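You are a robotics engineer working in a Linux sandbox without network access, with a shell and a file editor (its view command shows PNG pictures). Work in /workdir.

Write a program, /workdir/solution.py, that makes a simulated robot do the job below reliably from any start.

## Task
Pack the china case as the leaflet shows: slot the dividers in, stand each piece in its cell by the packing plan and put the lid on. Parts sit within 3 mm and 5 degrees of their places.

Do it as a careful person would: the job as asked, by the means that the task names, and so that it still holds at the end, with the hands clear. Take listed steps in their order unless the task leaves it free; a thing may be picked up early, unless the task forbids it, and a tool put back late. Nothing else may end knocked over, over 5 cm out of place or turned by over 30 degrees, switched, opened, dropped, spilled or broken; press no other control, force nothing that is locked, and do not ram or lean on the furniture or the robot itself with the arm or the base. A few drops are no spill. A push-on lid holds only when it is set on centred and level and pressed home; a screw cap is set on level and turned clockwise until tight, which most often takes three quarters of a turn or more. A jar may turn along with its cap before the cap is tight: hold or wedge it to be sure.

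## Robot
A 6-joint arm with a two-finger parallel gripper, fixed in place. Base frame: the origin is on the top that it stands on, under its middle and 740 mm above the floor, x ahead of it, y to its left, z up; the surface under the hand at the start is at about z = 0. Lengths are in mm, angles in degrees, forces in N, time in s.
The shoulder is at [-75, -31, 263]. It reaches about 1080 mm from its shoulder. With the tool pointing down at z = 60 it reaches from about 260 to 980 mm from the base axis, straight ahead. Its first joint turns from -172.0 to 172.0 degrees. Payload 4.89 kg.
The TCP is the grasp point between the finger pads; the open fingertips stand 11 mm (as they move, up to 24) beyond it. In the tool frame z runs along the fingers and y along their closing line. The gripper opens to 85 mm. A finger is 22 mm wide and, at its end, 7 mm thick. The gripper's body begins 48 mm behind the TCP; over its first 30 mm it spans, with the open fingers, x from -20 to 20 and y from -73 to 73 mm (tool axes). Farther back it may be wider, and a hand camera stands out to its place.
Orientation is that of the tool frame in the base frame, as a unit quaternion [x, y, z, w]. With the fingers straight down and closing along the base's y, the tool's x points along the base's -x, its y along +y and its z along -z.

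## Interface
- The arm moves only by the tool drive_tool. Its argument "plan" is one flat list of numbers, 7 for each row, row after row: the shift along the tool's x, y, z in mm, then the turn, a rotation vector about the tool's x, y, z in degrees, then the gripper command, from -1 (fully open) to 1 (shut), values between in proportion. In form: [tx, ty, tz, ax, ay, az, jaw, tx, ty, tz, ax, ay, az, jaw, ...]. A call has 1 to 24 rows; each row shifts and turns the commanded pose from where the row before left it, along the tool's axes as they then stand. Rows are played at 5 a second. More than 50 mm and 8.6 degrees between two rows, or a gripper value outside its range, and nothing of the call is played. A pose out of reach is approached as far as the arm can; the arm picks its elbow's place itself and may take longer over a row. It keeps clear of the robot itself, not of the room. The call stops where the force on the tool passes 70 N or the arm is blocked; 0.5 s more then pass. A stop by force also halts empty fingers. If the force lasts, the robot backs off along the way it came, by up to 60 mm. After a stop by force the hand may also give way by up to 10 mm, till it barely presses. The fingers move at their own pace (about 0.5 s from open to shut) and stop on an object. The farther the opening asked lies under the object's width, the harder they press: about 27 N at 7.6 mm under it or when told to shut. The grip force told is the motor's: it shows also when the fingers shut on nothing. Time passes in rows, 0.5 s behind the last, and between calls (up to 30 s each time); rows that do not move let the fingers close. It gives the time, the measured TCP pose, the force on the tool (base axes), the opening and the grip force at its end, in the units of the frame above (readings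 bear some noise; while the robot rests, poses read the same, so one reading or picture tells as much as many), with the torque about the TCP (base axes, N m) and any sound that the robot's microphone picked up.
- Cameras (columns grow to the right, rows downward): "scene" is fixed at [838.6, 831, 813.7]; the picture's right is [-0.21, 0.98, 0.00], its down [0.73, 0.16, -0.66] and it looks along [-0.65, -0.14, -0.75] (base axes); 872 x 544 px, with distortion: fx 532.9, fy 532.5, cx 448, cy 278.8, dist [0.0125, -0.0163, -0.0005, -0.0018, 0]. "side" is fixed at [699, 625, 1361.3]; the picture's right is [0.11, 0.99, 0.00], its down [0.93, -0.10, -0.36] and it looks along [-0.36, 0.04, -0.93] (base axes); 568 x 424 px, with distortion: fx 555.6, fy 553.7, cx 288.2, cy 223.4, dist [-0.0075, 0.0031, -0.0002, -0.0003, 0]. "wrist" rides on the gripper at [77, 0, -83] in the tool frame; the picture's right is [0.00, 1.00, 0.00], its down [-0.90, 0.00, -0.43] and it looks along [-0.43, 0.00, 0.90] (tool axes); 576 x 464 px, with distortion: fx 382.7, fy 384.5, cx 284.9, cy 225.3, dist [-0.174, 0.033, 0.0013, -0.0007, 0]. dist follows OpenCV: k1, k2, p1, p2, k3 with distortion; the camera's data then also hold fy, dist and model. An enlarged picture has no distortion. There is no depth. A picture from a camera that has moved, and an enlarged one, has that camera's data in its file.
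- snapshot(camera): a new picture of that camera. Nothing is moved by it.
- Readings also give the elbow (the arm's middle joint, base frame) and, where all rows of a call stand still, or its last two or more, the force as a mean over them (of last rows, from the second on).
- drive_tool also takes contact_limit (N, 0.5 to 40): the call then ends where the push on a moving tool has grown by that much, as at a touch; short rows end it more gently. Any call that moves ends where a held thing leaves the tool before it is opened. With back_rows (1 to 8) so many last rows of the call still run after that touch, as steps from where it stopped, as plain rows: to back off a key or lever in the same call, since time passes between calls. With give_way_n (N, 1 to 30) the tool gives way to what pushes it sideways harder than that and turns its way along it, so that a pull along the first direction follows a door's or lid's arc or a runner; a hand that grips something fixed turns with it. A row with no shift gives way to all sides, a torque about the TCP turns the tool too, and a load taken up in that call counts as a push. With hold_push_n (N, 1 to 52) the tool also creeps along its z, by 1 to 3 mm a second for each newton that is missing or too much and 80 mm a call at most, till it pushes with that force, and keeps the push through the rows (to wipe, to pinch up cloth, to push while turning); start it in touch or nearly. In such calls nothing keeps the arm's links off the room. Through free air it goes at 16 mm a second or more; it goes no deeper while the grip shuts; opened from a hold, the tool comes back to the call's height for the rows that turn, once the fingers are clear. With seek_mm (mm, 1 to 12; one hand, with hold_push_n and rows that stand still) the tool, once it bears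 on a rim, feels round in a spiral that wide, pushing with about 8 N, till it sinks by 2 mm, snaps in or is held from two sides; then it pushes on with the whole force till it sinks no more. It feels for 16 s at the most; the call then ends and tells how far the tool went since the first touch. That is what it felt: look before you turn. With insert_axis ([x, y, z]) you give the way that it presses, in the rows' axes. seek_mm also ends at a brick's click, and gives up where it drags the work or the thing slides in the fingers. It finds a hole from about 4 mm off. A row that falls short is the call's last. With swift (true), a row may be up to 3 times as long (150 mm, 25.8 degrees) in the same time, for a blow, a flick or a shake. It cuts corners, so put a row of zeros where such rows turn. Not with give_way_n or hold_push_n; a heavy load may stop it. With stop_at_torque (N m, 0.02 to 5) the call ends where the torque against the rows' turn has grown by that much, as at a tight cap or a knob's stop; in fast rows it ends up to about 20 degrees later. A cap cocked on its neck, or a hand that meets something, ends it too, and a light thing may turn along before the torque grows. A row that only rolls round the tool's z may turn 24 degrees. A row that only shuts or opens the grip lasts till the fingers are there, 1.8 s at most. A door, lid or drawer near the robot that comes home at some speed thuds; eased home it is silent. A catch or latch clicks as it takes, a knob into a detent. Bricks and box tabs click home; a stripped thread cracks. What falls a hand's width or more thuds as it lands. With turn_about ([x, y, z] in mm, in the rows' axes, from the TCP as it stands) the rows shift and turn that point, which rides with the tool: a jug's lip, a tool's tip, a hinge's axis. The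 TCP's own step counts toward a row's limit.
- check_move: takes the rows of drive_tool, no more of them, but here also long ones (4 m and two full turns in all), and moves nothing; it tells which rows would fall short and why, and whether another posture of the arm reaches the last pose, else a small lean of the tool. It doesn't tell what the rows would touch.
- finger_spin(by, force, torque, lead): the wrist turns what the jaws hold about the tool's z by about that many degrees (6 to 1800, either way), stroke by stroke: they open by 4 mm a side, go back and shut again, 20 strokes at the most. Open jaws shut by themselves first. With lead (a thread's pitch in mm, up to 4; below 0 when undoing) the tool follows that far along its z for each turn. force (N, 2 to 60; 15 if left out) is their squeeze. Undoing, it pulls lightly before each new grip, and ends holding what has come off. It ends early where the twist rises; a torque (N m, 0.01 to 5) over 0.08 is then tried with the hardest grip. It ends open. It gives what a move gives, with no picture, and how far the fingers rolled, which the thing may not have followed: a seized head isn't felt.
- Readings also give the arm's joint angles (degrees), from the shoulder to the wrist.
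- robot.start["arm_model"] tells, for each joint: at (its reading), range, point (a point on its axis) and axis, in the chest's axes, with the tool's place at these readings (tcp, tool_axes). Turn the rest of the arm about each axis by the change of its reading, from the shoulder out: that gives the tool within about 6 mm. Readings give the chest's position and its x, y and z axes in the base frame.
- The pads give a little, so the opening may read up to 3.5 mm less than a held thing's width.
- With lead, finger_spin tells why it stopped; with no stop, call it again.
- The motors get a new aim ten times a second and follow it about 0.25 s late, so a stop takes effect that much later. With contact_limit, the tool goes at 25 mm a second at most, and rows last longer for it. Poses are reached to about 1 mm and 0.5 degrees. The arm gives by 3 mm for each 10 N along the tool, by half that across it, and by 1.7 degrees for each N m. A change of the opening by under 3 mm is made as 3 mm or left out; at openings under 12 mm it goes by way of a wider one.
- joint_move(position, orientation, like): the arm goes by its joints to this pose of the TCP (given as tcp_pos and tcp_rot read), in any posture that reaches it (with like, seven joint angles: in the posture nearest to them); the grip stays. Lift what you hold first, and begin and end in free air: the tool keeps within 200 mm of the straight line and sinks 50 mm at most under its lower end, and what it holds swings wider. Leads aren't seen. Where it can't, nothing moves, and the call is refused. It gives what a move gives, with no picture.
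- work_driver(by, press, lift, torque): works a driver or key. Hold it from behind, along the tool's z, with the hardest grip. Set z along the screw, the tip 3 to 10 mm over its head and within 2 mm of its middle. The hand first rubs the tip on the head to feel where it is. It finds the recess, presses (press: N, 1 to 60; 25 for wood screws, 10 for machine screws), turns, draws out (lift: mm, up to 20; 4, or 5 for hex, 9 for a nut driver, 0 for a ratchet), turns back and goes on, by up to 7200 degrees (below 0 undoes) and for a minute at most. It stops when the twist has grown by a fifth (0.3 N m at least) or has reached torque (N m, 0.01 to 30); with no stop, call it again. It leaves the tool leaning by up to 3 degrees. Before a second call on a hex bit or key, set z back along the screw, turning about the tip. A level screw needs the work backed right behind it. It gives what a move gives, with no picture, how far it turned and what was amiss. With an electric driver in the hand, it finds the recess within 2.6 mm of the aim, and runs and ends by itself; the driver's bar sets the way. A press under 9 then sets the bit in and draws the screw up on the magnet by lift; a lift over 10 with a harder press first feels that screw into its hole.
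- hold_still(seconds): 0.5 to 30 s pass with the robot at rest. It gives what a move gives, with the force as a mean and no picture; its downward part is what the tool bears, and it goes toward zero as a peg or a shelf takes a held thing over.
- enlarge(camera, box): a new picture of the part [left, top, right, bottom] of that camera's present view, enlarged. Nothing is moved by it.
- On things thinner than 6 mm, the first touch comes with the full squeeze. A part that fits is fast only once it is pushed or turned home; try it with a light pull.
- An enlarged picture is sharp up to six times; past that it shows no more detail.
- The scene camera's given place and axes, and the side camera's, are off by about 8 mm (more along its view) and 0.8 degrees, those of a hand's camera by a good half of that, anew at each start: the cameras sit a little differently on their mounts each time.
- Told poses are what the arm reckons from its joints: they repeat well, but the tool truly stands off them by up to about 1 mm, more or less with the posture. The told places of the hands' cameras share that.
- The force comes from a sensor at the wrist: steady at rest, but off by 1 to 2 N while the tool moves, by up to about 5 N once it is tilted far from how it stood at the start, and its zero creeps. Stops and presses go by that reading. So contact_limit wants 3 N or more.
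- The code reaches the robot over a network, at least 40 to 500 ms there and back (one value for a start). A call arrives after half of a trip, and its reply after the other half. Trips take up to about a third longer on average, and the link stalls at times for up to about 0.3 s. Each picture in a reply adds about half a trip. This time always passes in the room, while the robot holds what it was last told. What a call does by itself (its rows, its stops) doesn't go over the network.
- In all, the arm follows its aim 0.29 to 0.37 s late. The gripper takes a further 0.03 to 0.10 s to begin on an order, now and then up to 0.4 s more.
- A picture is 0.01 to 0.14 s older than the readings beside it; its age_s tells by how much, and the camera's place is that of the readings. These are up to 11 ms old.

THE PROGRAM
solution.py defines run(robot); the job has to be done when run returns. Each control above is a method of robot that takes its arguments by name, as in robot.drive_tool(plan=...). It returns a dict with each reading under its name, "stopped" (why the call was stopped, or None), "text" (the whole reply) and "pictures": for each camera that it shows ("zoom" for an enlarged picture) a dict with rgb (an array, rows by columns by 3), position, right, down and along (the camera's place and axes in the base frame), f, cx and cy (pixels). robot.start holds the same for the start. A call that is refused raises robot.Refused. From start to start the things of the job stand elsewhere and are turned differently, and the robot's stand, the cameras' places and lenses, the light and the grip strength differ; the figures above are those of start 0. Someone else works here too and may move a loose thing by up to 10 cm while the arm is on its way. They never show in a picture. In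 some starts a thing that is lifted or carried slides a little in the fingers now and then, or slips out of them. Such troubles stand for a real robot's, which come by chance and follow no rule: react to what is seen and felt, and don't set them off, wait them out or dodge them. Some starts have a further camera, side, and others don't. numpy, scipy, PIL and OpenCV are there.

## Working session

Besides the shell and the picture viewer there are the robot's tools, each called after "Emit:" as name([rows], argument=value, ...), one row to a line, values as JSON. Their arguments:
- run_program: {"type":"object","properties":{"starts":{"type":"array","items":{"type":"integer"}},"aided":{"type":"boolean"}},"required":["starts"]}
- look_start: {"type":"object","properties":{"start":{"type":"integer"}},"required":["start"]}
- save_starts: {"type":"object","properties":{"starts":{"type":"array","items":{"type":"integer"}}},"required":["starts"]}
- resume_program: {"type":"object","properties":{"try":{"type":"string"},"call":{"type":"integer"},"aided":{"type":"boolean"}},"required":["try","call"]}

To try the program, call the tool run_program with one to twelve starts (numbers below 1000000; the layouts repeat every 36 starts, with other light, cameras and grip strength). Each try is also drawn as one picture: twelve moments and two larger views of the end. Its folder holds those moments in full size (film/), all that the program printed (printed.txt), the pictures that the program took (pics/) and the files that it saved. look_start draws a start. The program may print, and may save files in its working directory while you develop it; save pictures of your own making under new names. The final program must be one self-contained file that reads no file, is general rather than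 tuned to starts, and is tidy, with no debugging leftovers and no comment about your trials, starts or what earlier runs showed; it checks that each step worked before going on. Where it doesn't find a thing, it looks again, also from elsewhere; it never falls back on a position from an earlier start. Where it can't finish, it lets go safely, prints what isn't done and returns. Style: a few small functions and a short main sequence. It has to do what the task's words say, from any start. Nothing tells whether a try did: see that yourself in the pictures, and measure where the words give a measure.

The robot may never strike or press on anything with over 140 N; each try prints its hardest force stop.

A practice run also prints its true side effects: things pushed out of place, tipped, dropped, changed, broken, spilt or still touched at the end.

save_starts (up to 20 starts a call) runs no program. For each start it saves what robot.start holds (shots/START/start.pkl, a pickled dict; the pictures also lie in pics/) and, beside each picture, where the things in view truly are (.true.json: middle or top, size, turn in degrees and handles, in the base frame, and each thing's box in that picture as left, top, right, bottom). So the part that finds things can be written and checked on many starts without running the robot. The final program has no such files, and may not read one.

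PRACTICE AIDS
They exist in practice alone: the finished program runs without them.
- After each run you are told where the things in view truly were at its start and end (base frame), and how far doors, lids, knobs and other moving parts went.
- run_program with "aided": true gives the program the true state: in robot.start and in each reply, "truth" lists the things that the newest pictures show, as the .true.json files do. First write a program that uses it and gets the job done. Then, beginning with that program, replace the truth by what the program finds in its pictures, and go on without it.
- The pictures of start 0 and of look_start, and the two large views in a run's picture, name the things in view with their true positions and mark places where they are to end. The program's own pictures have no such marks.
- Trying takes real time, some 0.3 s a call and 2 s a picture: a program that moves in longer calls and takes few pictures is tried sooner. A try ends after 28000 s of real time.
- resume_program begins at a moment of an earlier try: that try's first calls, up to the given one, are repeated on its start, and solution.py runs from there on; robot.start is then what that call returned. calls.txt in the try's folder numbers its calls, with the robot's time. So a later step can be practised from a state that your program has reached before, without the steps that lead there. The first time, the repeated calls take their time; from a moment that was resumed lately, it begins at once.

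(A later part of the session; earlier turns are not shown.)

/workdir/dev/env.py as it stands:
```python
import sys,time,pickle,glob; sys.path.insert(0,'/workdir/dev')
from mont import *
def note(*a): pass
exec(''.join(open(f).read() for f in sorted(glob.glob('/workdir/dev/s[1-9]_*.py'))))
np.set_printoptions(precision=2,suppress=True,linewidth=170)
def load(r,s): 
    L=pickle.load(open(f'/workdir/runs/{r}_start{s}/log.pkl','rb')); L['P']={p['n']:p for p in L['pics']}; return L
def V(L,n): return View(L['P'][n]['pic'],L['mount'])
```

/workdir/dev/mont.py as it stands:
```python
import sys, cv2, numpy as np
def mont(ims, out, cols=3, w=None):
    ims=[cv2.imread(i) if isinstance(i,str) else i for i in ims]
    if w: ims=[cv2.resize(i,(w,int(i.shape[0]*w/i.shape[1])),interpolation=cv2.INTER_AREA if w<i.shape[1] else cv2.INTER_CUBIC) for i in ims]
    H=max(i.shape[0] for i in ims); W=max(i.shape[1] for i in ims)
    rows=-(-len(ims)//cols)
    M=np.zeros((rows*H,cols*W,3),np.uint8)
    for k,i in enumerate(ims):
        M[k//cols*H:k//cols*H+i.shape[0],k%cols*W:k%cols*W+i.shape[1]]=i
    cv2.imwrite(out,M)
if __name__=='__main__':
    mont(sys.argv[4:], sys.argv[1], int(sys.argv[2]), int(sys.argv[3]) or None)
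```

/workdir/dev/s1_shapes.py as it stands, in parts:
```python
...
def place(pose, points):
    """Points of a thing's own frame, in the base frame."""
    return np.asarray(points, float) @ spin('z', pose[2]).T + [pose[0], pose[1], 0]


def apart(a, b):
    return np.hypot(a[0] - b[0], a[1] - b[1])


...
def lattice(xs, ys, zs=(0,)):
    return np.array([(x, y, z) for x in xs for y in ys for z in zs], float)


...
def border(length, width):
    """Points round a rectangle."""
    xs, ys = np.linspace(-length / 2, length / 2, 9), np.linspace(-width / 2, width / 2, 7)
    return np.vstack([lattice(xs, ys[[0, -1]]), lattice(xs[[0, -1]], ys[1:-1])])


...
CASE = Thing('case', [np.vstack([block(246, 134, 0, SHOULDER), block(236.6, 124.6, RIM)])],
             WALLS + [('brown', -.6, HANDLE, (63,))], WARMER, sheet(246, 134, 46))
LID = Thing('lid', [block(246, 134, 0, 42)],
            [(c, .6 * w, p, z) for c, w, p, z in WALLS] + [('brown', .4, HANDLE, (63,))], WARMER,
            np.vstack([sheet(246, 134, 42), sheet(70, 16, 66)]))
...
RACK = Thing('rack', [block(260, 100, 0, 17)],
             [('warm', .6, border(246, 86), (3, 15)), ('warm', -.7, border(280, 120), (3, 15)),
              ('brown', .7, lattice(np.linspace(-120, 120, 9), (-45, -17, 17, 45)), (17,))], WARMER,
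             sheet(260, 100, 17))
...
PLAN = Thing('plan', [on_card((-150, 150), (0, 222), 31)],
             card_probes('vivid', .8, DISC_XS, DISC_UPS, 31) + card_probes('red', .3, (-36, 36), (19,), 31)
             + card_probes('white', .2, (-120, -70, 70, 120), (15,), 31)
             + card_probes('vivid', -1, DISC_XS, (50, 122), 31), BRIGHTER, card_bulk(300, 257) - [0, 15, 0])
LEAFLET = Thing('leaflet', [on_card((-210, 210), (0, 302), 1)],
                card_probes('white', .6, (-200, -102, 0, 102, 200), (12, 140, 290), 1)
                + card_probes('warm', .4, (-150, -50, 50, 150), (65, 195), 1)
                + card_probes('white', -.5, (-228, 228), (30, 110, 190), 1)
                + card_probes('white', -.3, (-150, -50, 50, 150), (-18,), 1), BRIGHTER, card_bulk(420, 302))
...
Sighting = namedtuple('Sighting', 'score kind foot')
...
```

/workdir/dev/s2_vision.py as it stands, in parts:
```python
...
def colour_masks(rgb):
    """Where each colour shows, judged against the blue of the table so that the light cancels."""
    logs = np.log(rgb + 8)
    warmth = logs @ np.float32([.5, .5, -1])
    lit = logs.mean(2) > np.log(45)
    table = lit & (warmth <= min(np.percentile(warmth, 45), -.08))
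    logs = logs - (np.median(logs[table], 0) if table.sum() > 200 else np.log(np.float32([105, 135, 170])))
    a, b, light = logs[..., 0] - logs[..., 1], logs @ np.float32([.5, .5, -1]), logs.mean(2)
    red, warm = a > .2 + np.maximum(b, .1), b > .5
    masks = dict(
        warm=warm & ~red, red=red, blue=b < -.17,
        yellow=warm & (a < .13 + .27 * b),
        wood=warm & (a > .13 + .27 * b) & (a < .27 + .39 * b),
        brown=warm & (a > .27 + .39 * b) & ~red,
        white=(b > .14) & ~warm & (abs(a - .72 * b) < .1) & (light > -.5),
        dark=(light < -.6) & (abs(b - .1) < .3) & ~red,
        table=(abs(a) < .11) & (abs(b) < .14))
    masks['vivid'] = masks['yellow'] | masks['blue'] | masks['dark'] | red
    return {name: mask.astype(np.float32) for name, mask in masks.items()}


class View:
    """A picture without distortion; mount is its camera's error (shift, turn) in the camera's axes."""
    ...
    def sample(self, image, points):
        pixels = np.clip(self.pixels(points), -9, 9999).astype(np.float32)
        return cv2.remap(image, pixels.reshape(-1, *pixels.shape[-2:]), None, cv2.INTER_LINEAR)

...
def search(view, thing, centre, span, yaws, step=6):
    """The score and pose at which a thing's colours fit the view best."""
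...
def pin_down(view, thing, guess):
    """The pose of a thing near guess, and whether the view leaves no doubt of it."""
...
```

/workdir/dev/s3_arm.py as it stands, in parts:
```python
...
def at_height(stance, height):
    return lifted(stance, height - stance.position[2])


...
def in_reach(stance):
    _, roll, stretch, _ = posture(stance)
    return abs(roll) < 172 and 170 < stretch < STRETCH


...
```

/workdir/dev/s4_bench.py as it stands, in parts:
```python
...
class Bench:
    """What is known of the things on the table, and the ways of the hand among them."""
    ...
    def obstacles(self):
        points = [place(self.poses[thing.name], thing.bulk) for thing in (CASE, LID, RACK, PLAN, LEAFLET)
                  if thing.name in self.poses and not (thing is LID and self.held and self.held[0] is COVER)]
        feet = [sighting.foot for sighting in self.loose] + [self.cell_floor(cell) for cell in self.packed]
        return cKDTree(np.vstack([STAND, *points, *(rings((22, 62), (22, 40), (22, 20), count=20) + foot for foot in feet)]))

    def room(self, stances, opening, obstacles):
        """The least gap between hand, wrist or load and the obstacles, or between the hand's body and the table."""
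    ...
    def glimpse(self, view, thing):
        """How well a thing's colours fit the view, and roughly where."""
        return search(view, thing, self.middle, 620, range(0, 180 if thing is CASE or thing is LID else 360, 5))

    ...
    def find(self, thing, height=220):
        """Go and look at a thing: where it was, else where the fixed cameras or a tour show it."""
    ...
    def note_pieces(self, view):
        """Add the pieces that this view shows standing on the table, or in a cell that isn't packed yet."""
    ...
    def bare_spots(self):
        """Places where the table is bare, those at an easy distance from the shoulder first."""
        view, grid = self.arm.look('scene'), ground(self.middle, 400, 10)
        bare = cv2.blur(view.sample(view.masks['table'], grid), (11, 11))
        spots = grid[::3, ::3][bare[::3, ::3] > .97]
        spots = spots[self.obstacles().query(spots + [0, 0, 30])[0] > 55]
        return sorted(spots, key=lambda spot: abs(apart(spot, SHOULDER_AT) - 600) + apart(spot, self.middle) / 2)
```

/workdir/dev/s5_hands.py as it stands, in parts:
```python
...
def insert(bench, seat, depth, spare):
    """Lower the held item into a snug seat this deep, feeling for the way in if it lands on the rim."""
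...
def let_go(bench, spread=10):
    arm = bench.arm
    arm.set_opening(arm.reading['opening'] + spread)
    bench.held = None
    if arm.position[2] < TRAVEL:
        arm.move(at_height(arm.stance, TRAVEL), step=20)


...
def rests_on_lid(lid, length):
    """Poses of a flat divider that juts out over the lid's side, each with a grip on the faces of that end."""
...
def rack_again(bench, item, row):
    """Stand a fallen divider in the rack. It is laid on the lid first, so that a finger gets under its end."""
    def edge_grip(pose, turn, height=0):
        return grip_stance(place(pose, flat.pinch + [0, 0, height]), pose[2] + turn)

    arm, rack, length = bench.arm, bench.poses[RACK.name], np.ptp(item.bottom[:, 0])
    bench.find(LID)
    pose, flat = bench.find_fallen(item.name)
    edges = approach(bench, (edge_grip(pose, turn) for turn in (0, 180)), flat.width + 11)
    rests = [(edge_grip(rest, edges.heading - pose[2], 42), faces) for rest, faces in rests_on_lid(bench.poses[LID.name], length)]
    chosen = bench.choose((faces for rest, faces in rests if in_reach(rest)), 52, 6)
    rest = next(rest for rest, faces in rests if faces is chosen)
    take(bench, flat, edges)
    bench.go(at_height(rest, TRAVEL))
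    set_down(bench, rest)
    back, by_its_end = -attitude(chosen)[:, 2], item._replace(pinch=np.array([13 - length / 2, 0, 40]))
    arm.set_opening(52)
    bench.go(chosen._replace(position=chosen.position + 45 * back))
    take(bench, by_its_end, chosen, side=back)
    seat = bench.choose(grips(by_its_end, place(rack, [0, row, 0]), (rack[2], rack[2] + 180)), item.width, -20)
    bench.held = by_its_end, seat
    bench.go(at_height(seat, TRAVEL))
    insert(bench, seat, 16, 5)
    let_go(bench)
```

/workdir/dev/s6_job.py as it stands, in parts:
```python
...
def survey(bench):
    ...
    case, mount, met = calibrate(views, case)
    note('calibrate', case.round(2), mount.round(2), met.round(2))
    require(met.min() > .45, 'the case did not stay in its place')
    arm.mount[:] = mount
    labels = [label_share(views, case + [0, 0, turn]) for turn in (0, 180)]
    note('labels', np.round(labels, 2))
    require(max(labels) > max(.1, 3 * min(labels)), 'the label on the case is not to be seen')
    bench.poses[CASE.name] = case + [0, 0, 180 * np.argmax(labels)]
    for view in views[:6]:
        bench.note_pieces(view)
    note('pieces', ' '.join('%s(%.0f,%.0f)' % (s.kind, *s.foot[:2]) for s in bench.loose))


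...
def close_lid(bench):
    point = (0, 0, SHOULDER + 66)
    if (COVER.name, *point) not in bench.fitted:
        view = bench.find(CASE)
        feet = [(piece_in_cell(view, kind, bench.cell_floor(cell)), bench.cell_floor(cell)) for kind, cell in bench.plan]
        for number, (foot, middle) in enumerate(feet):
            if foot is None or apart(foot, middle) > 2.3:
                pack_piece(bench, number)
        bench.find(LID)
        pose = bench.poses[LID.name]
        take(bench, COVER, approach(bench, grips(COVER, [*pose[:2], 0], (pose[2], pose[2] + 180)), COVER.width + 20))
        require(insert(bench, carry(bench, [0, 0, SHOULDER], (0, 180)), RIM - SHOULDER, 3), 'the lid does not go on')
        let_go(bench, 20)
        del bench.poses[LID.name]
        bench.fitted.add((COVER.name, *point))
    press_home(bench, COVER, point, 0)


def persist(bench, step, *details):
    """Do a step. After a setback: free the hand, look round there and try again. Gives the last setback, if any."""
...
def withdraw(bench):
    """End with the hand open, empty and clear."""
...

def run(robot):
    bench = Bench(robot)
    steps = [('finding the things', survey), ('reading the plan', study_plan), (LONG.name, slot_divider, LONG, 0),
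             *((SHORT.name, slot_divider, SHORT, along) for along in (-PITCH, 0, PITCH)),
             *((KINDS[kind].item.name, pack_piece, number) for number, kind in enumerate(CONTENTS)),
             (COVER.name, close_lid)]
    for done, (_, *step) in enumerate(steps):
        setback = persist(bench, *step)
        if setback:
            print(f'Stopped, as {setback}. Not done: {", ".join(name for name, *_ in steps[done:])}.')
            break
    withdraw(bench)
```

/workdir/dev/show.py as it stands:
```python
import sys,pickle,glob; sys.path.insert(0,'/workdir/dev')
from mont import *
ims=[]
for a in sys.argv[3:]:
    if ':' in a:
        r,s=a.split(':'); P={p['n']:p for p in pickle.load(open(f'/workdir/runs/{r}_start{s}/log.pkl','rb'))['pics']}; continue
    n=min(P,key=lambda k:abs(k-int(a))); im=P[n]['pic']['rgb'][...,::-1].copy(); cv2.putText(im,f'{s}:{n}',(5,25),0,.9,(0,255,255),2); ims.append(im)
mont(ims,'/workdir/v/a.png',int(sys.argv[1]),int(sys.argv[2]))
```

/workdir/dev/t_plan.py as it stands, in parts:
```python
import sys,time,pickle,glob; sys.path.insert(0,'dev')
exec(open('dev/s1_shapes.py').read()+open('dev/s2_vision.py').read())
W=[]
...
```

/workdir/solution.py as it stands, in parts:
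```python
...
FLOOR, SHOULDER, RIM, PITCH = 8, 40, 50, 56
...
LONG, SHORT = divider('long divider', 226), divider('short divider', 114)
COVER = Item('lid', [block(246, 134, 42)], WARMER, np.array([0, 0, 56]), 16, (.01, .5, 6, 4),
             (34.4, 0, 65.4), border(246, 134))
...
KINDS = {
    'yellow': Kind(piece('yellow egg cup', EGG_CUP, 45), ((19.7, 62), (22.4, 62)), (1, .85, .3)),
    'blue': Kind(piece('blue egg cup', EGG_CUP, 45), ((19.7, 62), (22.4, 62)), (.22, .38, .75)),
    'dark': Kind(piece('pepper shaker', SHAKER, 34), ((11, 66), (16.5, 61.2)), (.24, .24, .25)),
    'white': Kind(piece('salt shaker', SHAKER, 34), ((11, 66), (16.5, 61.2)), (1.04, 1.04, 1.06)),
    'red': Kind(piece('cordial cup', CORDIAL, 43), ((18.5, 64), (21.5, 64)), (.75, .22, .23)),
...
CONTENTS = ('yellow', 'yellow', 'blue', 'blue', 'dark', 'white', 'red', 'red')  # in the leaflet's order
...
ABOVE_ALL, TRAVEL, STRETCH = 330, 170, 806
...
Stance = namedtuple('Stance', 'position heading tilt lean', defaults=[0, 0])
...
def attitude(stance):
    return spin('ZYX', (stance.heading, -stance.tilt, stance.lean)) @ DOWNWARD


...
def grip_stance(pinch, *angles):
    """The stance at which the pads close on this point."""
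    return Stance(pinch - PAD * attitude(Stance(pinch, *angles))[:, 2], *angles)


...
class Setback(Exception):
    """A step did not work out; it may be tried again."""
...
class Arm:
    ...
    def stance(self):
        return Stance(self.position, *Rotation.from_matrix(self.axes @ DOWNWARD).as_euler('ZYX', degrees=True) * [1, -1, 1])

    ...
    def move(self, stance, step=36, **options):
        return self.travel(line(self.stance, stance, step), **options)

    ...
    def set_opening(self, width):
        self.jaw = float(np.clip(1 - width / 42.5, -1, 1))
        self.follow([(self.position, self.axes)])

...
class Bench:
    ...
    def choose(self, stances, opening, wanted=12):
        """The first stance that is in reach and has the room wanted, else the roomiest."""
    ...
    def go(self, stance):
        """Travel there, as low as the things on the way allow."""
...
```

View /workdir/v/a.png

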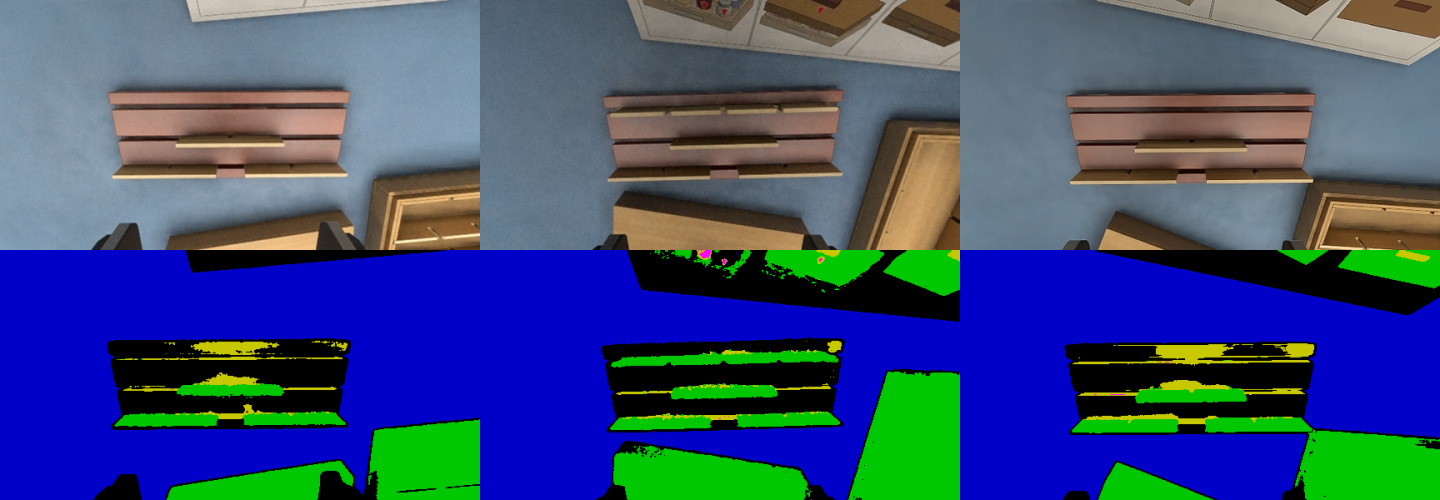

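```bash
cd /workdir; cat > /tmp/a.py <<'E'
exec(open('/workdir/dev/env.py').read())
import re
def ab(rgb):
    logs = np.log(rgb + 8); warmth = logs @ np.float32([.5, .5, -1]); lit = logs.mean(2) > np.log(45)
    table = lit & (warmth <= min(np.percentile(warmth, 45), -.08)); logs = logs - np.median(logs[table], 0)
    return np.dstack([logs[..., 0] - logs[..., 1], logs @ np.float32([.5, .5, -1]), logs.mean(2)])
for s,n in ((10,67),(4,35),(7,68),(11,34),(6,136),(9,147)):
    L=load('015',s); v=V(L,n); m=ab(v.rgb); x=v.sample(m,place(L['poses']['rack'],lattice(np.linspace(-120,120,30),(-17,17),(17,))))[0]
    print(s,'a',np.percentile(x[:,0],[5,50,95]),'b',np.percentile(x[:,1],[5,50,95]),'a-.72b',np.percentile(x[:,0]-.72*x[:,1],[5,50,95]))
    x=v.sample(m,place(L['poses']['case'],border(232,120)+[0,0,50]))[0]; print('   case',np.median(x,0))
E
python3 /tmp/a.py
```

```text
10 a [0.38 0.41 0.47] b [0.39 0.42 0.46] a-.72b [0.09 0.11 0.13]
   case [0.18 0.33 0.  ]
4 a [0.33 0.37 0.42] b [0.36 0.39 0.44] a-.72b [0.07 0.09 0.1 ]
   case [0.37 0.64 0.  ]
7 a [0.37 0.41 0.46] b [0.39 0.43 0.47] a-.72b [0.09 0.1  0.12]
   case [0.22 0.31 0.  ]
11 a [0.4  0.45 0.51] b [0.41 0.45 0.51] a-.72b [0.1  0.12 0.14]
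   case [0.28 0.43 0.03]
6 a [0.37 0.41 0.56] b [0.38 0.42 0.6 ] a-.72b [0.09 0.11 0.14]
   case [0. 0. 0.]
9 a [0.66 0.7  0.74] b [0.73 0.79 0.86] a-.72b [0.09 0.13 0.16]
   case [0. 0. 0.]
```

```bash
cd /workdir; python3 - <<'E'
p='dev/s2_vision.py'; s=open(p).read()
s=s.replace("        brown=warm & (a > .27 + .39 * b) & ~red,\n","        brown=(warm & (a > .27 + .39 * b) | (b > .25) & (a > .05 + .72 * b)) & ~red,  # glossy, it turns pink\n")
s=s.replace("masks['vivid'] =","masks['warm'] |= masks['brown']\n    masks['vivid'] =")
open(p,'w').write(s)
E
cat > dev/t_gl.py <<'E'
exec(open('/workdir/dev/env.py').read())
import re
from multiprocessing import Pool
S=pickle.load(open('/workdir/dev/scenes.pkl','rb'))
def one(k):
    pic,und,T=S[k]; p=dict(pic); 
    K=np.array([[p['f'],0,p['cx']],[0,p['fy'],p['cy']],[0,0,1]]); p['rgb']=cv2.undistort(p['rgb'],K,np.array(p['dist'],float))
    v=View(p,np.zeros(6)); mid=(p['position']-p['along']*p['position'][2]/p['along'][2])*[1,1,0]; out=[]
    for th,nm in ((CASE,'china case'),(LID,'china case lid'),(RACK,'divider rack')):
        sc,pose=search(v,th,mid,620,range(0,180,5)); t=[t for t in T if t['name']==nm or (th is RACK and t['name']=='short divider')]
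        out+= [sc,min(apart(pose,x['centre']) for x in t) if t else -1]
    return [k]+out
def note(*a):
    global last; last=a
def two(s):
    L=load('015',s); T=open(f'/workdir/runs/015_start{s}/log.txt').read().split('\n'); Q=[]
    for n,l in [(int(T[i-1].split()[0]),l) for i,l in enumerate(T) if l.startswith('# pin')][1:]:
        name=l.split()[2]; pose=np.array(re.findall(r'\[(.*?)\]',l)[1].split(),float)
        p,ok=pin_down(V(L,n),{'case':CASE,'rack':RACK,'lid':LID}[name],pose); Q.append((name,max(last[2]),min(last[2]),apart(p,pose)))
    return Q
with Pool(4) as P:
    R=np.array(P.map(one,list(S))); Q=sum(P.map(two,range(2,12)),[])
print(R[:,1:].min(0),R[:,1:].max(0)); print(R[(R[:,[2,4,6]]>45).any(1)|(R[:,[1,3,5]]<.55).any(1)])
for k in ('case','rack','lid'): print(k,np.percentile([q[1:] for q in Q if q[0]==k],[0,10,50,100],axis=0).T)
E
time python3 dev/t_gl.py
```

```text
[0.56 1.33 0.5  1.46 0.59 3.85] [  0.94  34.48   0.94 359.1    1.08  42.44]
[[  7.     0.84  12.16   0.59 165.13   0.62  18.62]
 [ 17.     0.83   8.54   0.55 129.01   0.61   8.52]
 [ 42.     0.78  23.21   0.52  22.86   0.84  30.46]
 [ 55.     0.85  16.22   0.51 359.1    0.9   20.52]
 [ 56.     0.74  16.76   0.54  22.93   0.94  20.96]
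 [ 61.     0.84   9.86   0.51 137.08   0.85  11.97]
 [ 73.     0.81   2.86   0.5  323.95   0.88   5.93]
 [ 76.     0.82   1.33   0.54 191.49   0.84   4.89]]
case [[1.44 1.68 1.93 2.  ]
 [0.96 1.58 1.93 2.  ]
 [0.01 0.01 0.04 1.08]]
rack [[1.83 2.06 2.21 2.29]
 [1.83 2.06 2.21 2.29]
 [0.   0.02 0.04 0.13]]
lid [[1.78 1.79 1.8  2.  ]
 [1.78 1.79 1.8  2.  ]
 [0.02 0.02 0.04 0.08]]
real	0m14.021s
user	0m22.229s
sys	0m1.858s
```

```bash
cd /workdir; cp dev/s2_vision.py /tmp/s2.py; sed -i 's/(b > .25) & (a > .05/(b > 25) \& (a > .05/' dev/s2_vision.py; python3 dev/t_gl.py | head -12; cp /tmp/s2.py dev/s2_vision.py; python3 - <<'E'
exec(open('/workdir/dev/env.py').read())
S=pickle.load(open('/workdir/dev/scenes.pkl','rb'))
mont([S[k][0]['rgb'][...,::-1].copy() for k in (7,17,55,73)],'/workdir/v/a.png',2,600)
E
```

```text
[0.56 1.33 0.48 1.46 0.52 2.9 ] [  0.94  34.48   0.94 359.1    1.01  48.49]
[[  1.     0.81  15.03   0.87  22.5    0.54  20.63]
 [  7.     0.84  12.16   0.58 159.03   0.63  18.11]
 [ 17.     0.83   8.54   0.54 217.05   0.58   8.52]
 [ 18.     0.89  30.7    0.83  35.06   0.68  48.49]
 [ 42.     0.78  23.21   0.52  22.86   0.84  30.46]
 [ 49.     0.81  10.76   0.84  23.02   0.52  19.63]
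 [ 55.     0.85  16.22   0.51 359.1    0.85  16.37]
 [ 56.     0.74  16.76   0.48  22.93   0.85  20.96]
 [ 61.     0.84   9.86   0.51 300.16   0.82  16.44]
 [ 73.     0.81   2.86   0.49 323.95   0.83   2.9 ]
 [ 76.     0.82   1.33   0.52 208.05   0.77   4.89]]
```

View /workdir/v/a.png

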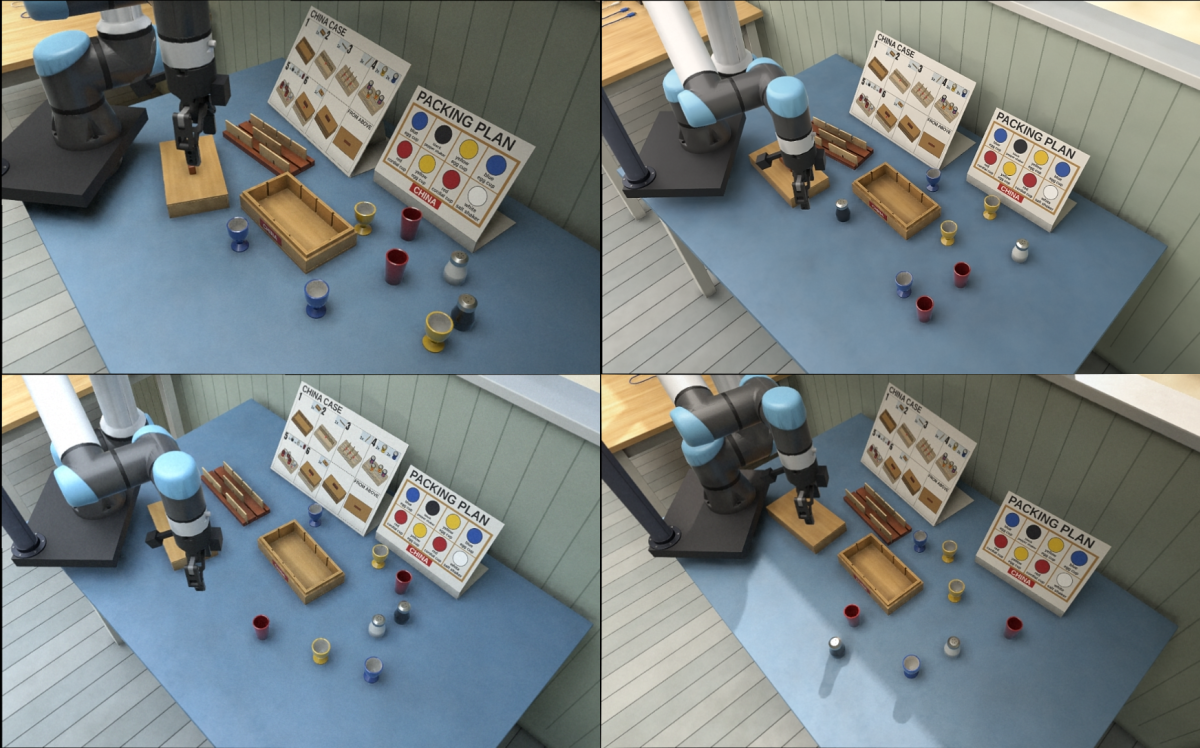

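```bash
cd /workdir; python3 - <<'E'
p='dev/s6_job.py'; s=open(p).read()
s=s.replace('''    for view in views[:6]:
        bench.note_pieces(view)
''','''    bench.find(LID)
    for view in views[:6]:
        bench.note_pieces(view)
''')
open(p,'w').write(s)
E
cat > dev/fake.py <<'E'
S=pickle.load(open('/workdir/dev/scenes.pkl','rb'))
def fake(k):
    pic,und,T=S[k]; p=dict(pic)
    K=np.array([[p['f'],0,p['cx']],[0,p['fy'],p['cy']],[0,0,1]]); p['rgb']=cv2.undistort(p['rgb'],K,np.array(p['dist'],float))
    class R: start=dict(pictures=dict(scene=p))
    b=Bench(R); v=View(p,np.zeros(6))
    for th in (PLAN,LEAFLET,RACK): b.poses[th.name]=b.glimpse(v,th)[1]
    for t in T:
        if t['name'] in('china case','china case lid'): b.poses['case' if t['name']=='china case' else 'lid']=np.array([*t['centre'][:2],t['yaw']])
        if t['name'].split()[-1] in('cup','shaker'): b.loose.append(Sighting(2,'red',np.array([*t['centre'][:2],0])))
    b.arm.look=lambda c: v
    return b
E
cat > /tmp/a.py <<'E'
exec(open('/workdir/dev/env.py').read()); exec(open('/workdir/dev/fake.py').read())
for k in range(26):
    b=fake(k)
    if 'lid' not in b.poses: print(k,'no lid'); continue
    ob=b.obstacles(); out=[]
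    for rest,f in rests_on_lid(b.poses['lid'],114):
        out.append('%3d'%b.room([f],52,ob) if in_reach(f) and in_reach(at_height(f,170)) else '  -')
    print('%2d'%k,*out,'| spots',len(b.bare_spots()))
E
python3 /tmp/a.py
```

```text
 0   8   -  19   -   0 -19   -   8   -  19   -   8   1  19   3   8 | spots 127
 1   1   -  19   -   -  11   -   8   -  19   -   0   8  19   8   8 | spots 101
 2   0   -  19   -   - -17   -   8   -  -8 -31   - -12  19   2 -10 | spots 133
 3   8   - -18   -   -   8   -   8   -  19   -   0   8 -10   8 -18 | spots 189
 4 -22   -  19   -   8  -8   9   8   -   0   -   8   8  19   3   - | spots 230
 5   8   -   9   -   -  19   -   8   -  -1 -31   -   6  16  13  -3 | spots 125
 6 -16   -  19   -   6  19   -   8   -  19   -   8   8  19  15   8 | spots 121
 7 -20   -  19   -   8 -11   9   8   -   9   -   8   8   9 -17   - | spots 96
 8   8   -   9   -   0  12   -   8   -  19   -   8   8  12   9  -4 | spots 214
 9   6   -  19   -   -  19   -   8   -  19   -  -4   8  19  18   8 | spots 100
10   8   - -14   -   0 -19   -   8   -  19   -   8 -16  -9  -4 -11 | spots 157
11   1   -  19   -   -  -8   -   8   -  14   -  -5   8  19   9   8 | spots 131
12   -   8   -   8   8   -  19   -   8  19   8   8   -  19   -  -3 | spots 143
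13   8   -  19   -   8 -14   -   8   -   8   -   8   8  19 -14   8 | spots 184
14   0   -  19   -   0 -13   -   8   -  19   -   8   8  19  -8   8 | spots 153
15   0   -  19   -   -   2   -   8   -  19   -   8   8  19  19   8 | spots 109
16 -13   - -19   -   - -12   -  -7   -   -   -   -   8  19   7   8 | spots 167
17   2 -12   -   8   2   -  19   -   8  19   8   8   -   8   -   8 | spots 136
18   8   -  19   -   -  19   -   8 -31   - -29   -   -  19  19   8 | spots 146
19 -21   -  19   -   5  19  19   8   -  10   -   8   8  19  19   8 | spots 108
20 -22   -  19   -   7 -17  19   8   -  11   -   8   3  19  15   8 | spots 135
21   8  15 -17   8   -  19   -   0 -28   -   1   -   8 -17   -   0 | spots 135
22   8   -  19   -   -  -3   -  -8   -   -   -   -   8  19 -18   8 | spots 73
23   8   - -18   -   0   8   -   8   -  19   -   8   8   1 -43 -11 | spots 103
24   8   -  19   -   8  -8   -   8   -  19   -   8   8  19   8   8 | spots 173
25   8   -  19   -   1 -19   -   8   -   8   -   8 -16  19 -17   8 | spots 181
```

```bash
cd /workdir; python3 - <<'E'
p='dev/s5_hands.py'; s=open(p).read()
a=s.index("    back, by_its_end =")
s=s[:a]+'''    back, by_its_end = -attitude(chosen)[:, 2], item._replace(pinch=np.array([13 - length / 2, 0, 40]))
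    seat = bench.choose((grip_stance(place((*place(rack, [along, row, 0])[:2], heading), by_its_end.pinch), heading)
                         for along in (0, length / 2 - 120, 120 - length / 2) for heading in (rack[2], rack[2] + 180)), 18, 3)
    arm.set_opening(52)
    bench.go(chosen._replace(position=chosen.position + 45 * back))
    take(bench, by_its_end, chosen, side=back)
    bench.held = by_its_end, seat
    bench.go(at_height(seat, TRAVEL))
    insert(bench, seat, 16, 5)
    let_go(bench)
'''
open(p,'w').write(s)
p='dev/s6_job.py'; s=open(p).read()
a=s.index("def run(robot)")
s=s[:a]+'''STEPS = [('finding the things', survey), ('reading the plan', study_plan), (LONG.name, slot_divider, LONG, 0),
         *((SHORT.name, slot_divider, SHORT, along) for along in (-PITCH, 0, PITCH)),
         *((KINDS[kind].item.name, pack_piece, number) for number, kind in enumerate(CONTENTS)),
         (COVER.name, close_lid)]


def run(robot):
    bench = Bench(robot)
    for done, (_, *step) in enumerate(STEPS):
        setback = persist(bench, *step)
        if setback:
            print(f'Stopped, as {setback}. Not done: {", ".join(name for name, *_ in STEPS[done:])}.')
            break
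    withdraw(bench)
'''
open(p,'w').write(s)
E
cat > dev/build.sh <<'E'
#!/bin/bash
cd /workdir
if [ "$1" = dbg ]; then cat dev/s[1-9]_*.py dev/dbg.py $2 > solution.py; else cat dev/s[1-9]_*.py | grep -v '^ *note(' > solution.py; fi
python3 -m py_compile solution.py && wc -l solution.py
E
cat > dev/x_div.py <<'E'
# practice: let the long and one short divider fall on the table
STEPS[:] = STEPS[:4]
_take, DROPPED = take, set()
def take(bench, item, stance, **k):
    _take(bench, item, stance, **k)
    if (item is LONG or item is SHORT) and item.name not in DROPPED:
        DROPPED.add(item.name); arm = bench.arm; ob = bench.obstacles()
        spots = bench.bare_spots(); spot = max(spots[:40], key=lambda s: min(ob.query(s + [0, 0, 30])[0], 130) - apart(s, arm.position) / 30)
        bench.go(Stance(spot + [0, 0, TRAVEL], stance.heading + 25, 0, 12)); arm.move(at_height(arm.stance, 90)); arm.set_opening(20)
        raise Setback('TEST drop')
E
cat > dev/x_piece.py <<'E'
# practice: let each piece fall over where it stands
STEPS[:] = STEPS[:2] + [STEPS[i] for i in (6, 7, 8, 10, 11, 12, 13)]
_take, DROPPED = take, {}
def take(bench, item, stance, **k):
    if not any(item is x.item for x in KINDS.values()) or k or DROPPED.get(len(bench.packed)): return _take(bench, item, stance, **k)
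    DROPPED[len(bench.packed)] = 1; arm = bench.arm
    _take(bench, item, stance, lift=30)
    t = -1 if stance.tilt > -15 else 1
    arm.move(stance._replace(position=stance.position + [0, 0, 25], tilt=stance.tilt + 25 * t, lean=30 * (-1) ** len(DROPPED))); arm.set_opening(75)
    raise Setback('TEST drop')
E
dev/build.sh dbg dev/x_div.py
```

```text
1262 solution.py
```

Emit:
run_program(starts=[1,2,22], aided=true)

```text
start 1: the program ran to its end; ended at 465 s after 250 calls; force stops 0; side effects: none; picture: runs/016_start1/film.png
truly, at the start (base frame, mm): china case middle [542.0, -221.0, 25.0], turned -48.0 degrees; long divider middle [542.0, 48.0, 26.0], turned -50.0 degrees; short divider middle [441.0, 60.0, 26.0], turned -50.0 degrees; short divider middle [535.0, -52.0, 26.0], turned -50.0 degrees; short divider middle [515.0, 26.0, 26.0], turned -50.0 degrees; egg cup middle [663.0, -111.0, 31.0], turned -85.0 degrees; egg cup middle [642.0, -519.0, 31.0], turned -30.0 degrees; egg cup middle [766.0, -291.0, 31.0], turned 85.0 degrees; egg cup middle [752.0, -150.0, 31.0], turned -65.0 degrees; cordial cup middle [479.0, -379.0, 32.0], turned -37.0 degrees; cordial cup middle [913.0, -406.0, 32.0], turned -143.0 degrees; salt shaker middle [750.0, -460.0, 33.0], turned 139.0 degrees; pepper shaker middle [445.0, -469.0, 33.0], turned -177.0 degrees; china case lid middle [284.0, -14.0, 33.0], turned -41.0 degrees
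truly, at the end (base frame, mm): china case middle [542.0, -221.0, 25.0], turned -48.0 degrees; long divider middle [542.0, -221.0, 29.0], turned 132.0 degrees; short divider middle [342.0, 239.0, 2.0], turned -48.0 degrees; short divider middle [535.0, -53.0, 26.0], turned -50.0 degrees; short divider middle [504.0, -179.0, 29.0], turned -138.0 degrees; egg cup middle [663.0, -111.0, 31.0], turned -85.0 degrees; egg cup middle [642.0, -519.0, 31.0], turned -30.0 degrees; egg cup middle [766.0, -291.0, 31.0], turned 85.0 degrees; egg cup middle [752.0, -150.0, 31.0], turned -65.0 degrees; cordial cup middle [479.0, -379.0, 32.0], turned -37.0 degrees; cordial cup middle [913.0, -406.0, 32.0], turned -143.0 degrees; salt shaker middle [750.0, -460.0, 33.0], turned 139.0 degrees; pepper shaker middle [445.0, -469.0, 33.0], turned -177.0 degrees; china case lid middle [284.0, -14.0, 33.0], turned -41.0 degrees; divider rack middle [515.0, 26.0, 9.0], turned -50.0 degrees

start 2: the program ran to its end; ended at 404 s after 192 calls; force stops 0; side effects: none; picture: runs/016_start2/film.png
truly, at the start (base frame, mm): china case middle [503.0, -250.0, 25.0], turned -138.0 degrees; long divider middle [470.0, 36.0, 26.0], turned -64.0 degrees; short divider middle [375.0, 70.0, 26.0], turned -64.0 degrees; short divider middle [440.0, -61.0, 26.0], turned -64.0 degrees; short divider middle [439.0, 20.0, 26.0], turned -64.0 degrees; egg cup middle [656.0, -286.0, 31.0], turned 64.0 degrees; egg cup middle [652.0, -556.0, 31.0], turned 36.0 degrees; egg cup middle [554.0, -402.0, 31.0], turned 121.0 degrees; egg cup middle [837.0, -555.0, 31.0], turned 27.0 degrees; cordial cup middle [611.0, -507.0, 32.0], turned -47.0 degrees; cordial cup middle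 [896.0, -451.0, 32.0], turned -5.0 degrees; salt shaker middle [796.0, -443.0, 33.0], turned -133.0 degrees; pepper shaker middle [713.0, -217.0, 33.0], turned -24.0 degrees; china case lid middle [264.0, -170.0, 33.0], turned -38.0 degrees; divider rack middle [439.0, 20.0, 9.0], turned -64.0 degrees; leaflet middle [672.0, 110.0, 133.0], turned -47.0 degrees
truly, at the end (base frame, mm): china case middle [503.0, -250.0, 25.0], turned -138.0 degrees; long divider middle [504.0, -251.0, 29.0], turned -138.0 degrees; short divider middle [373.0, -476.0, 2.0], turned -33.0 degrees; short divider middle [439.0, -61.0, 26.0], turned -63.0 degrees; short divider middle [545.0, -213.0, 29.0], turned 132.0 degrees; egg cup middle [656.0, -286.0, 31.0], turned 64.0 degrees; egg cup middle [652.0, -556.0, 31.0], turned 36.0 degrees; egg cup middle [554.0, -402.0, 31.0], turned 121.0 degrees; egg cup middle [837.0, -555.0, 31.0], turned 27.0 degrees; cordial cup middle [611.0, -507.0, 32.0], turned -47.0 degrees; cordial cup middle [896.0, -451.0, 32.0], turned -5.0 degrees; salt shaker middle [796.0, -443.0, 33.0], turned -133.0 degrees; pepper shaker middle [713.0, -217.0, 33.0], turned -24.0 degrees; china case lid middle [264.0, -170.0, 33.0], turned -38.0 degrees; divider rack middle [438.0, 20.0, 9.0], turned -64.0 degrees; leaflet middle [672.0, 110.0, 133.0], turned -47.0 degrees

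start 22: the program ran to its end; ended at 428 s after 303 calls; force stops 0; side effects: none; picture: runs/016_start22/film.png
truly, at the start (base frame, mm): china case middle [691.0, 165.0, 25.0], turned -46.0 degrees; long divider middle [929.0, 245.0, 26.0], turned -148.0 degrees; short divider middle [955.0, 343.0, 26.0], turned -148.0 degrees; short divider middle [830.0, 267.0, 26.0], turned -148.0 degrees; short divider middle [911.0, 275.0, 26.0], turned -148.0 degrees; egg cup middle [420.0, 38.0, 31.0], turned -50.0 degrees; egg cup middle [423.0, -299.0, 31.0], turned -105.0 degrees; egg cup middle [229.0, -64.0, 31.0], turned -80.0 degrees; egg cup middle [330.0, 68.0, 31.0], turned 75.0 degrees; cordial cup middle [499.0, -59.0, 32.0], turned -91.0 degrees; cordial cup middle [552.0, 112.0, 32.0], turned 47.0 degrees; salt shaker middle [272.0, -158.0, 33.0], turned -37.0 degrees; pepper shaker middle [589.0, 24.0, 33.0], turned -45.0 degrees; china case lid middle [768.0, 462.0, 33.0], turned -161.0 degrees
truly, at the end (base frame, mm): china case middle [691.0, 165.0, 25.0], turned -46.0 degrees; long divider middle [498.0, 350.0, 2.0], turned -123.0 degrees; short divider middle [955.0, 343.0, 26.0], turned -148.0 degrees; short divider middle [830.0, 267.0, 26.0], turned -148.0 degrees; short divider middle [911.0, 275.0, 26.0], turned -148.0 degrees; egg cup middle [420.0, 38.0, 31.0], turned -50.0 degrees; egg cup middle [423.0, -299.0, 31.0], turned -105.0 degrees; egg cup middle [229.0, -64.0, 31.0], turned -80.0 degrees; egg cup middle [330.0, 68.0, 31.0], turned 75.0 degrees; cordial cup middle [499.0, -59.0, 32.0], turned -91.0 degrees; cordial cup middle [552.0, 112.0, 32.0], turned 47.0 degrees; salt shaker middle [272.0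, -158.0, 33.0], turned -37.0 degrees; pepper shaker middle [589.0, 24.0, 33.0], turned -45.0 degrees; china case lid middle [768.0, 462.0, 33.0], turned -161.0 degrees; divider rack middle [911.0, 275.0, 9.0], turned -148.0 degrees; leaflet middle [987.0, 62.0, 133.0], turned -135.0 degrees
Stopped, as something is in the way at the long divider. Not done: long divider, short divider.
```

```bash
cd /workdir; cat > dev/lg.sh <<'E'
#!/bin/bash
# lg.sh RUN START from to
awk -v a=$3 -v b=$4 '/^[0-9]/{n=$1} n>=a && n<=b' /workdir/runs/$1_start$2/log.txt | grep -v '^# go' | sed 's/insert_=\[[^]]*\]//; s/stopped in row/STOP/; s/: the force on the tool changed by*//; s/ T \[[^]]*\]//; s/  */ /g' | cut -c1-${5:-150}
E
chmod +x dev/lg.sh; python3 dev/sum.py 016 14 | cut -c1-150; grep -E "^# (guess|pin fallen)" runs/016_start*/log.txt | cut -c10-100 | head -20
```

```text
== 016_start1
  SHIFT@48 long divider [ 36.    0.3 -21.2   0. ]->[ 36.    3.7 -20.3  12. ]
  @50 # SETBACK TEST drop
  @70 # WARN tight (np.float64(-7.668242789797335), Stance(position=array([ 515.2 , -283.29,   22.  ]), heading=np.float64(311.7319150479025), tilt=0,
  @75 # SETBACK something is in the way at the long divider
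  @93 # WARN tight (np.float64(-7.7667447765731445), Stance(position=array([ 515.23, -283.64,   22.  ]), heading=np.float64(311.7031079126812), tilt=0
  @96 # WARN tight (-8, None)
  @96 # SETBACK the hand cannot get there
  @157 # wiggled 1 8.7
  @159 # wiggled 1.6 8.4
  @161 # wiggled 2.4 7.6
  # slid long divider [-2.8  0.   0.  -0. ] 0.73 0   long divider [ 35.7  -0.1 -21.8] yaw 0 tilt 0
  SHIFT@180 long divider [ 35.7   0.6 -22.6   0. ]->[ 35.5   0.4 -21.    2. ]
  SHIFT@181 long divider [ 35.5   0.4 -21.    2. ]->[ 34.8   0.  -20.3   4. ]
  @182 # wiggled 1 8.0
== 016_start2
  SHIFT@46 long divider [ 36.3  -0.  -22.3   1. ]->[ 36.4   2.6 -21.9   6. ]
  SHIFT@47 long divider [ 36.4   2.6 -21.9   6. ]->[ 35.8   4.1 -21.9  12. ]
  @49 # SETBACK TEST drop
  SHIFT@93 short divider [ 25.1  68.1 -53.    0. ]->[ 26.4  69.5 -36.8   0. ]
  @95 # wiggled 1 10.8
  @97 # wiggled 1.6 10.5
  @99 # wiggled 2.4 10.3
  SHIFT@146 short divider [-19.1  -0.1 -23.2   0. ]->[-18.4   2.4 -23.    6. ]
  SHIFT@147 short divider [-18.4   2.4 -23.    6. ]->[-19.1   4.7 -21.9  12. ]
  @149 # SETBACK TEST drop
  SHIFT@169 short divider [-19.1  -0.7 -22.2   0. ]->[-19.4   0.4 -25.6   4. ]
  @177 # wiggled 1 29.3
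  @179 # wiggled 1.6 12.6
  @191 # cpu 12
== 016_start22
  SHIFT@51 long divider [ 38.6   0.  -22.4   0. ]->[ 38.2   4.  -21.6  12. ]
  @53 # SETBACK TEST drop
  @79 # WARN tight (np.float64(-0.7484850466452455), Stance(position=array([909.25, 236.77,  22.  ]), heading=np.float64(571.5513078305141), tilt=0, l
  @84 # SETBACK something is in the way at the long divider
  @119 # WARN tight (np.float64(-4.819414358726325), Stance(position=array([773.39, 528.14,  22.  ]), heading=np.float64(18.52523367631066), tilt=0, l
  @124 # SETBACK something is in the way at the long divider
  @202 # SETBACK the fallen long divider is not to be seen
  @231 # WARN tight (np.float64(-4.658073587421637), Stance(position=array([719.56, 510.28,  22.  ]), heading=np.float64(18.507434782370588), tilt=0, 
  @236 # SETBACK something is in the way at the long divider
  @264 # WARN tight (np.float64(-0.3479509782458976), Stance(position=array([909.54, 235.63,  22.  ]), heading=np.float64(211.5258157221912), tilt=0, 
  @269 # SETBACK something is in the way at the long divider
  @293 # WARN tight (np.float64(-0.7338710079345052), Stance(position=array([875.62, 287.54,  22.  ]), heading=np.float64(391.51530555143324), tilt=0,
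  @298 # SETBACK something is in the way at the long divider
  @302 # cpu 24
start1/log.txt:# guess fallen long divider 0.62 [ 511. -270.  135.]
start1/log.txt:# pin fallen long divider [1.1 1.1 1.1] [ 515.2 -283.3  131.7]
start1/log.txt:# guess fallen long divider 0.62 [ 511. -270.  135.]
start1/log.txt:# pin fallen long divider [1.1 1.1 1.1] [ 515.2 -283.6  131.7]
start1/log.txt:# guess fallen long divider 0.63 [ 511. -270.  135.]
start1/log.txt:# pin fallen long divider [-0.42 -0.4  -0.44] [ 524.4 -275.8  133.6]
start1/log.txt:# guess fallen long divider 0.57 [559.  36. 310.]
start1/log.txt:# pin fallen long divider [ 0.92  0.92 -0.21] [548.1  33.1 309.6]
start1/log.txt:# guess fallen long divider 0.59 [541. -96. 220.]
start1/log.txt:# pin fallen long divider [0.9 0.9 0.9] [543.5 -97.6 219.6]
start1/log.txt:# guess fallen long divider 0.6 [541. -90.  35.]
start1/log.txt:# pin fallen long divider [0.92 0.92 0.92] [543.7 -98.6  39.5]
start1/log.txt:# guess fallen long divider 0.68 [295. 252. 340.]
start1/log.txt:# pin fallen long divider [1.9 1.9 1.7] [292.1 251.3 341.9]
start2/log.txt:# guess fallen long divider 0.69 [ 334. -437.  325.]
start2/log.txt:# pin fallen long divider [1.88 1.88 1.68] [ 329.7 -444.8  322.7]
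start22/log.txt:# guess fallen long divider 0.6 [566. 304. 330.]
start22/log.txt:# pin fallen long divider [0.61 0.61 0.6 ] [586.9 319.8 320.9]
start22/log.txt:# pin fallen long divider [0.64 0.71 0.68] [574.4 300.9 333.3]
start22/log.txt:# guess fallen long divider 0.59 [878. 202. 220.]
```

```bash
cd /workdir; dev/lg.sh 016 2 68 108 135; python3 dev/show.py 3 500 016:2 66 105 016:1 166 177
```

```text
68 pic wrist 
# pin fallen long divider [1.88 1.88 1.68] [ 329.7 -444.8 322.7]
# approach [ 330. -445. 22.] [323. 0. 0.]
69 t126 r1 [ 334.4 -436.3 169. ] h55.3 F [0.4, 0.5, -0.5] o 53.3 
70 t129 r13 [ 329.6 -445.1 170.8] h-37.4 F [0.0, -0.1, 0.0] o 53.3 
71 t131 r3 [ 329.8 -444.9 72.2] h-37.4 F [0.3, -0.2, 0.2] o 53.3 
72 t132 r1 [ 329.9 -444.9 67. ] h-37.4 F [-0.1, -0.5, 0.5] o 53.3 
73 t134 r10 contact=4 [ 329.9 -445. 21.6] h-37.1 F [-0.3, 0.0, 0.3] o 53.3 
74 t136 r1 [ 329.8 -445.2 22.6] h-37.1 F [0.2, 0.3, -0.2] o 41.9 | long divider [ 0. 0.3 -20.6] yaw 0 tilt 90
# gripped long divider
75 t139 r8 [ 329.8 -444.7 169.3] h-37.6 F [-0.9, 0.1, -0.6] o 41.9 | long divider [ 0.3 -0.1 -20.3] yaw -0 tilt 90
76 t142 r13 [ 331.5 -220.2 170. ] h-127.1 F [-0.1, -0.1, -0.2] o 41.9 | long divider [ 0.1 -0.5 -21. ] yaw 0 tilt 90
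77 t147 r20 contact=4 [ 332.9 -218.1 71.8] h-127.6 F [0.1, -0.2, -0.4] o 41.9 | long divider [ -0.1 0. -20.8] yaw -0 tilt 90
78 t150 r10 contact=3 [ 333.1 -219.1 64.1] h-127.5 F [0.4, 0.0, 0.8] o 41.9 STOP 8 | long divider [ -0. -0.1 -20.1] yaw -0 tilt 90
# placed 0.1
79 t151 r1 [ 333.1 -219.1 64. ] h-127.5 F [0.1, 0.0, 0.3] o 52.1 
80 t153 r6 [ 332.8 -219.5 170.3] h-127.2 F [-0.3, 0.3, -0.1] o 52.1 
81 t154 r1 [ 332.8 -219.6 170.1] h-127.2 F [-0.1, 0.3, 0.0] o 52.1 
82 t160 r24 [ 321.3 -302.6 169.7] h3.5 F [-3.1, 1.5, -0.2] o 52.1 
83 t162 r9 [ 317.1 -334.2 169.5] h53.3 F [-1.5, 2.3, 0.3] o 52.1 
84 t164 r3 [ 317.4 -334.2 86.7] h51.9 F [-2.1, 1.4, 0.1] o 52.1 
85 t165 r1 [ 317.4 -334.2 87.1] h51.9 F [-1.9, 1.3, 0.5] o 52.1 
86 t168 r10 contact=4 [ 285.5 -310.3 66.8] h52.7 F [-2.6, 1.5, 0.7] o 52.1 
87 t169 r1 [ 285.5 -310.1 67. ] h53.4 F [-2.5, 1.9, 1.3] o 4.0 
# gripped long divider
88 t172 r6 [ 285.5 -309.7 170.1] h52.6 F [-1.0, 2.2, -0.1] o 4.0 
89 t176 r17 [515.1 -54.3 170.3] h116.2 F [-0.3, -0.5, -0.4] o 4.0 
90 t181 r19 contact=4 [512.2 -53.4 79. ] h116.2 F [-0.4, 0.1, 0.1] o 4.0 | short divider [ 25.1 68.1 -53. ] yaw -0 tilt 0
91 t182 r2 [514.1 -54.6 80.6] h116.6 F [-0.4, 0.4, 0.0] o 4.0 
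92 t183 r2 [513.4 -53.5 79.7] h116.2 F [0.0, 0.7, 0.5] o 4.0 
93 t186 r15 contact=3 [514. -53.9 62.8] h116.2 F [-0.1, 0.5, 0.1] o 4.0 STOP 11 | short divider [ 26.4 69.5 -36.8] yaw -0 tilt 0
94 t192 r24 hold_pu=3.5 [514.2 -54.2 62.8] h116.8 F [0.2, -0.5, 0.2] o 4.0 | short divider [ 27.4 69.3 -36.8] yaw -1 tilt 0
95 t193 r7 contact=3 [514.2 -54.2 62.8] h116.7 F [0.2, -0.1, 0.5] o 4.0 STOP 2 | short divider [ 27.2 69.4 -36.8] yaw -1 tilt 0
# wiggled 1 10.8
96 t198 r24 hold_pu=3.5 [513.8 -54.5 62.4] h116.4 F [0.4, -1.5, 2.7] o 4.0 | short divider [ 27.4 69.9 -36.4] yaw -0 tilt 0
97 t200 r7 contact=3 [513.9 -54.6 62.5] h116.4 F [0.1, -0.5, 0.2] o 4.0 STOP 3 | short divider [ 27.6 69.9 -36.5] yaw -0 tilt 0
# wiggled 1.6 10.5
98 t205 r24 hold_pu=3.5 [514.3 -54.3 62.3] h116.7 F [1.0, -1.9, 3.2] o 4.0 | short divider [ 27.3 69.4 -36.3] yaw -1 tilt 0
99 t207 r7 contact=3 [514.2 -54.2 62.3] h116.6 F [0.5, -0.5, 1.5] o 4.0 STOP 2 | short divider [ 27.1 69.4 -36.3] yaw -1 tilt 0
# wiggled 2.4 10.3
# seated 10.3
100 t208 r1 [514. -53.3 62.5] h116.6 F [-0.2, 0.3, 0.3] o 13.9 
101 t210 r6 [514.1 -53.3 170. ] h116.6 F [-0.3, 0.0, -0.2] o 13.9 
102 t212 r1 [514.2 -53.3 169.9] h116.6 F [-0.4, 0.3, -0.3] o 85.2 
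103 t218 r24 [465.1 -5.3 202.8] h-58.9 F [-0.1, -0.2, 0.1] o 85.2 
104 t221 r13 [437.9 20.3 220.7] h-153.7 F [0.5, 0.1, -0.3] o 85.2 
105 pic wrist 
# pin rack [2.07 2.07 2.07] [436.9 19.5 116.5]
# approach [484. 5. 48.] [117. 0. 0.]
106 t223 r1 [437.9 20.3 220.6] h-153.5 F [0.5, -0.4, 0.0] o 20.1 
107 t229 r24 [468.2 10.2 187.6] h21.9 F [-0.6, -0.3, 0.4] o 20.1 
108 t232 r13 [484.6 4.8 168.6] h116.4 F [0.0, 0.0, 0.4] o 20.1 
```

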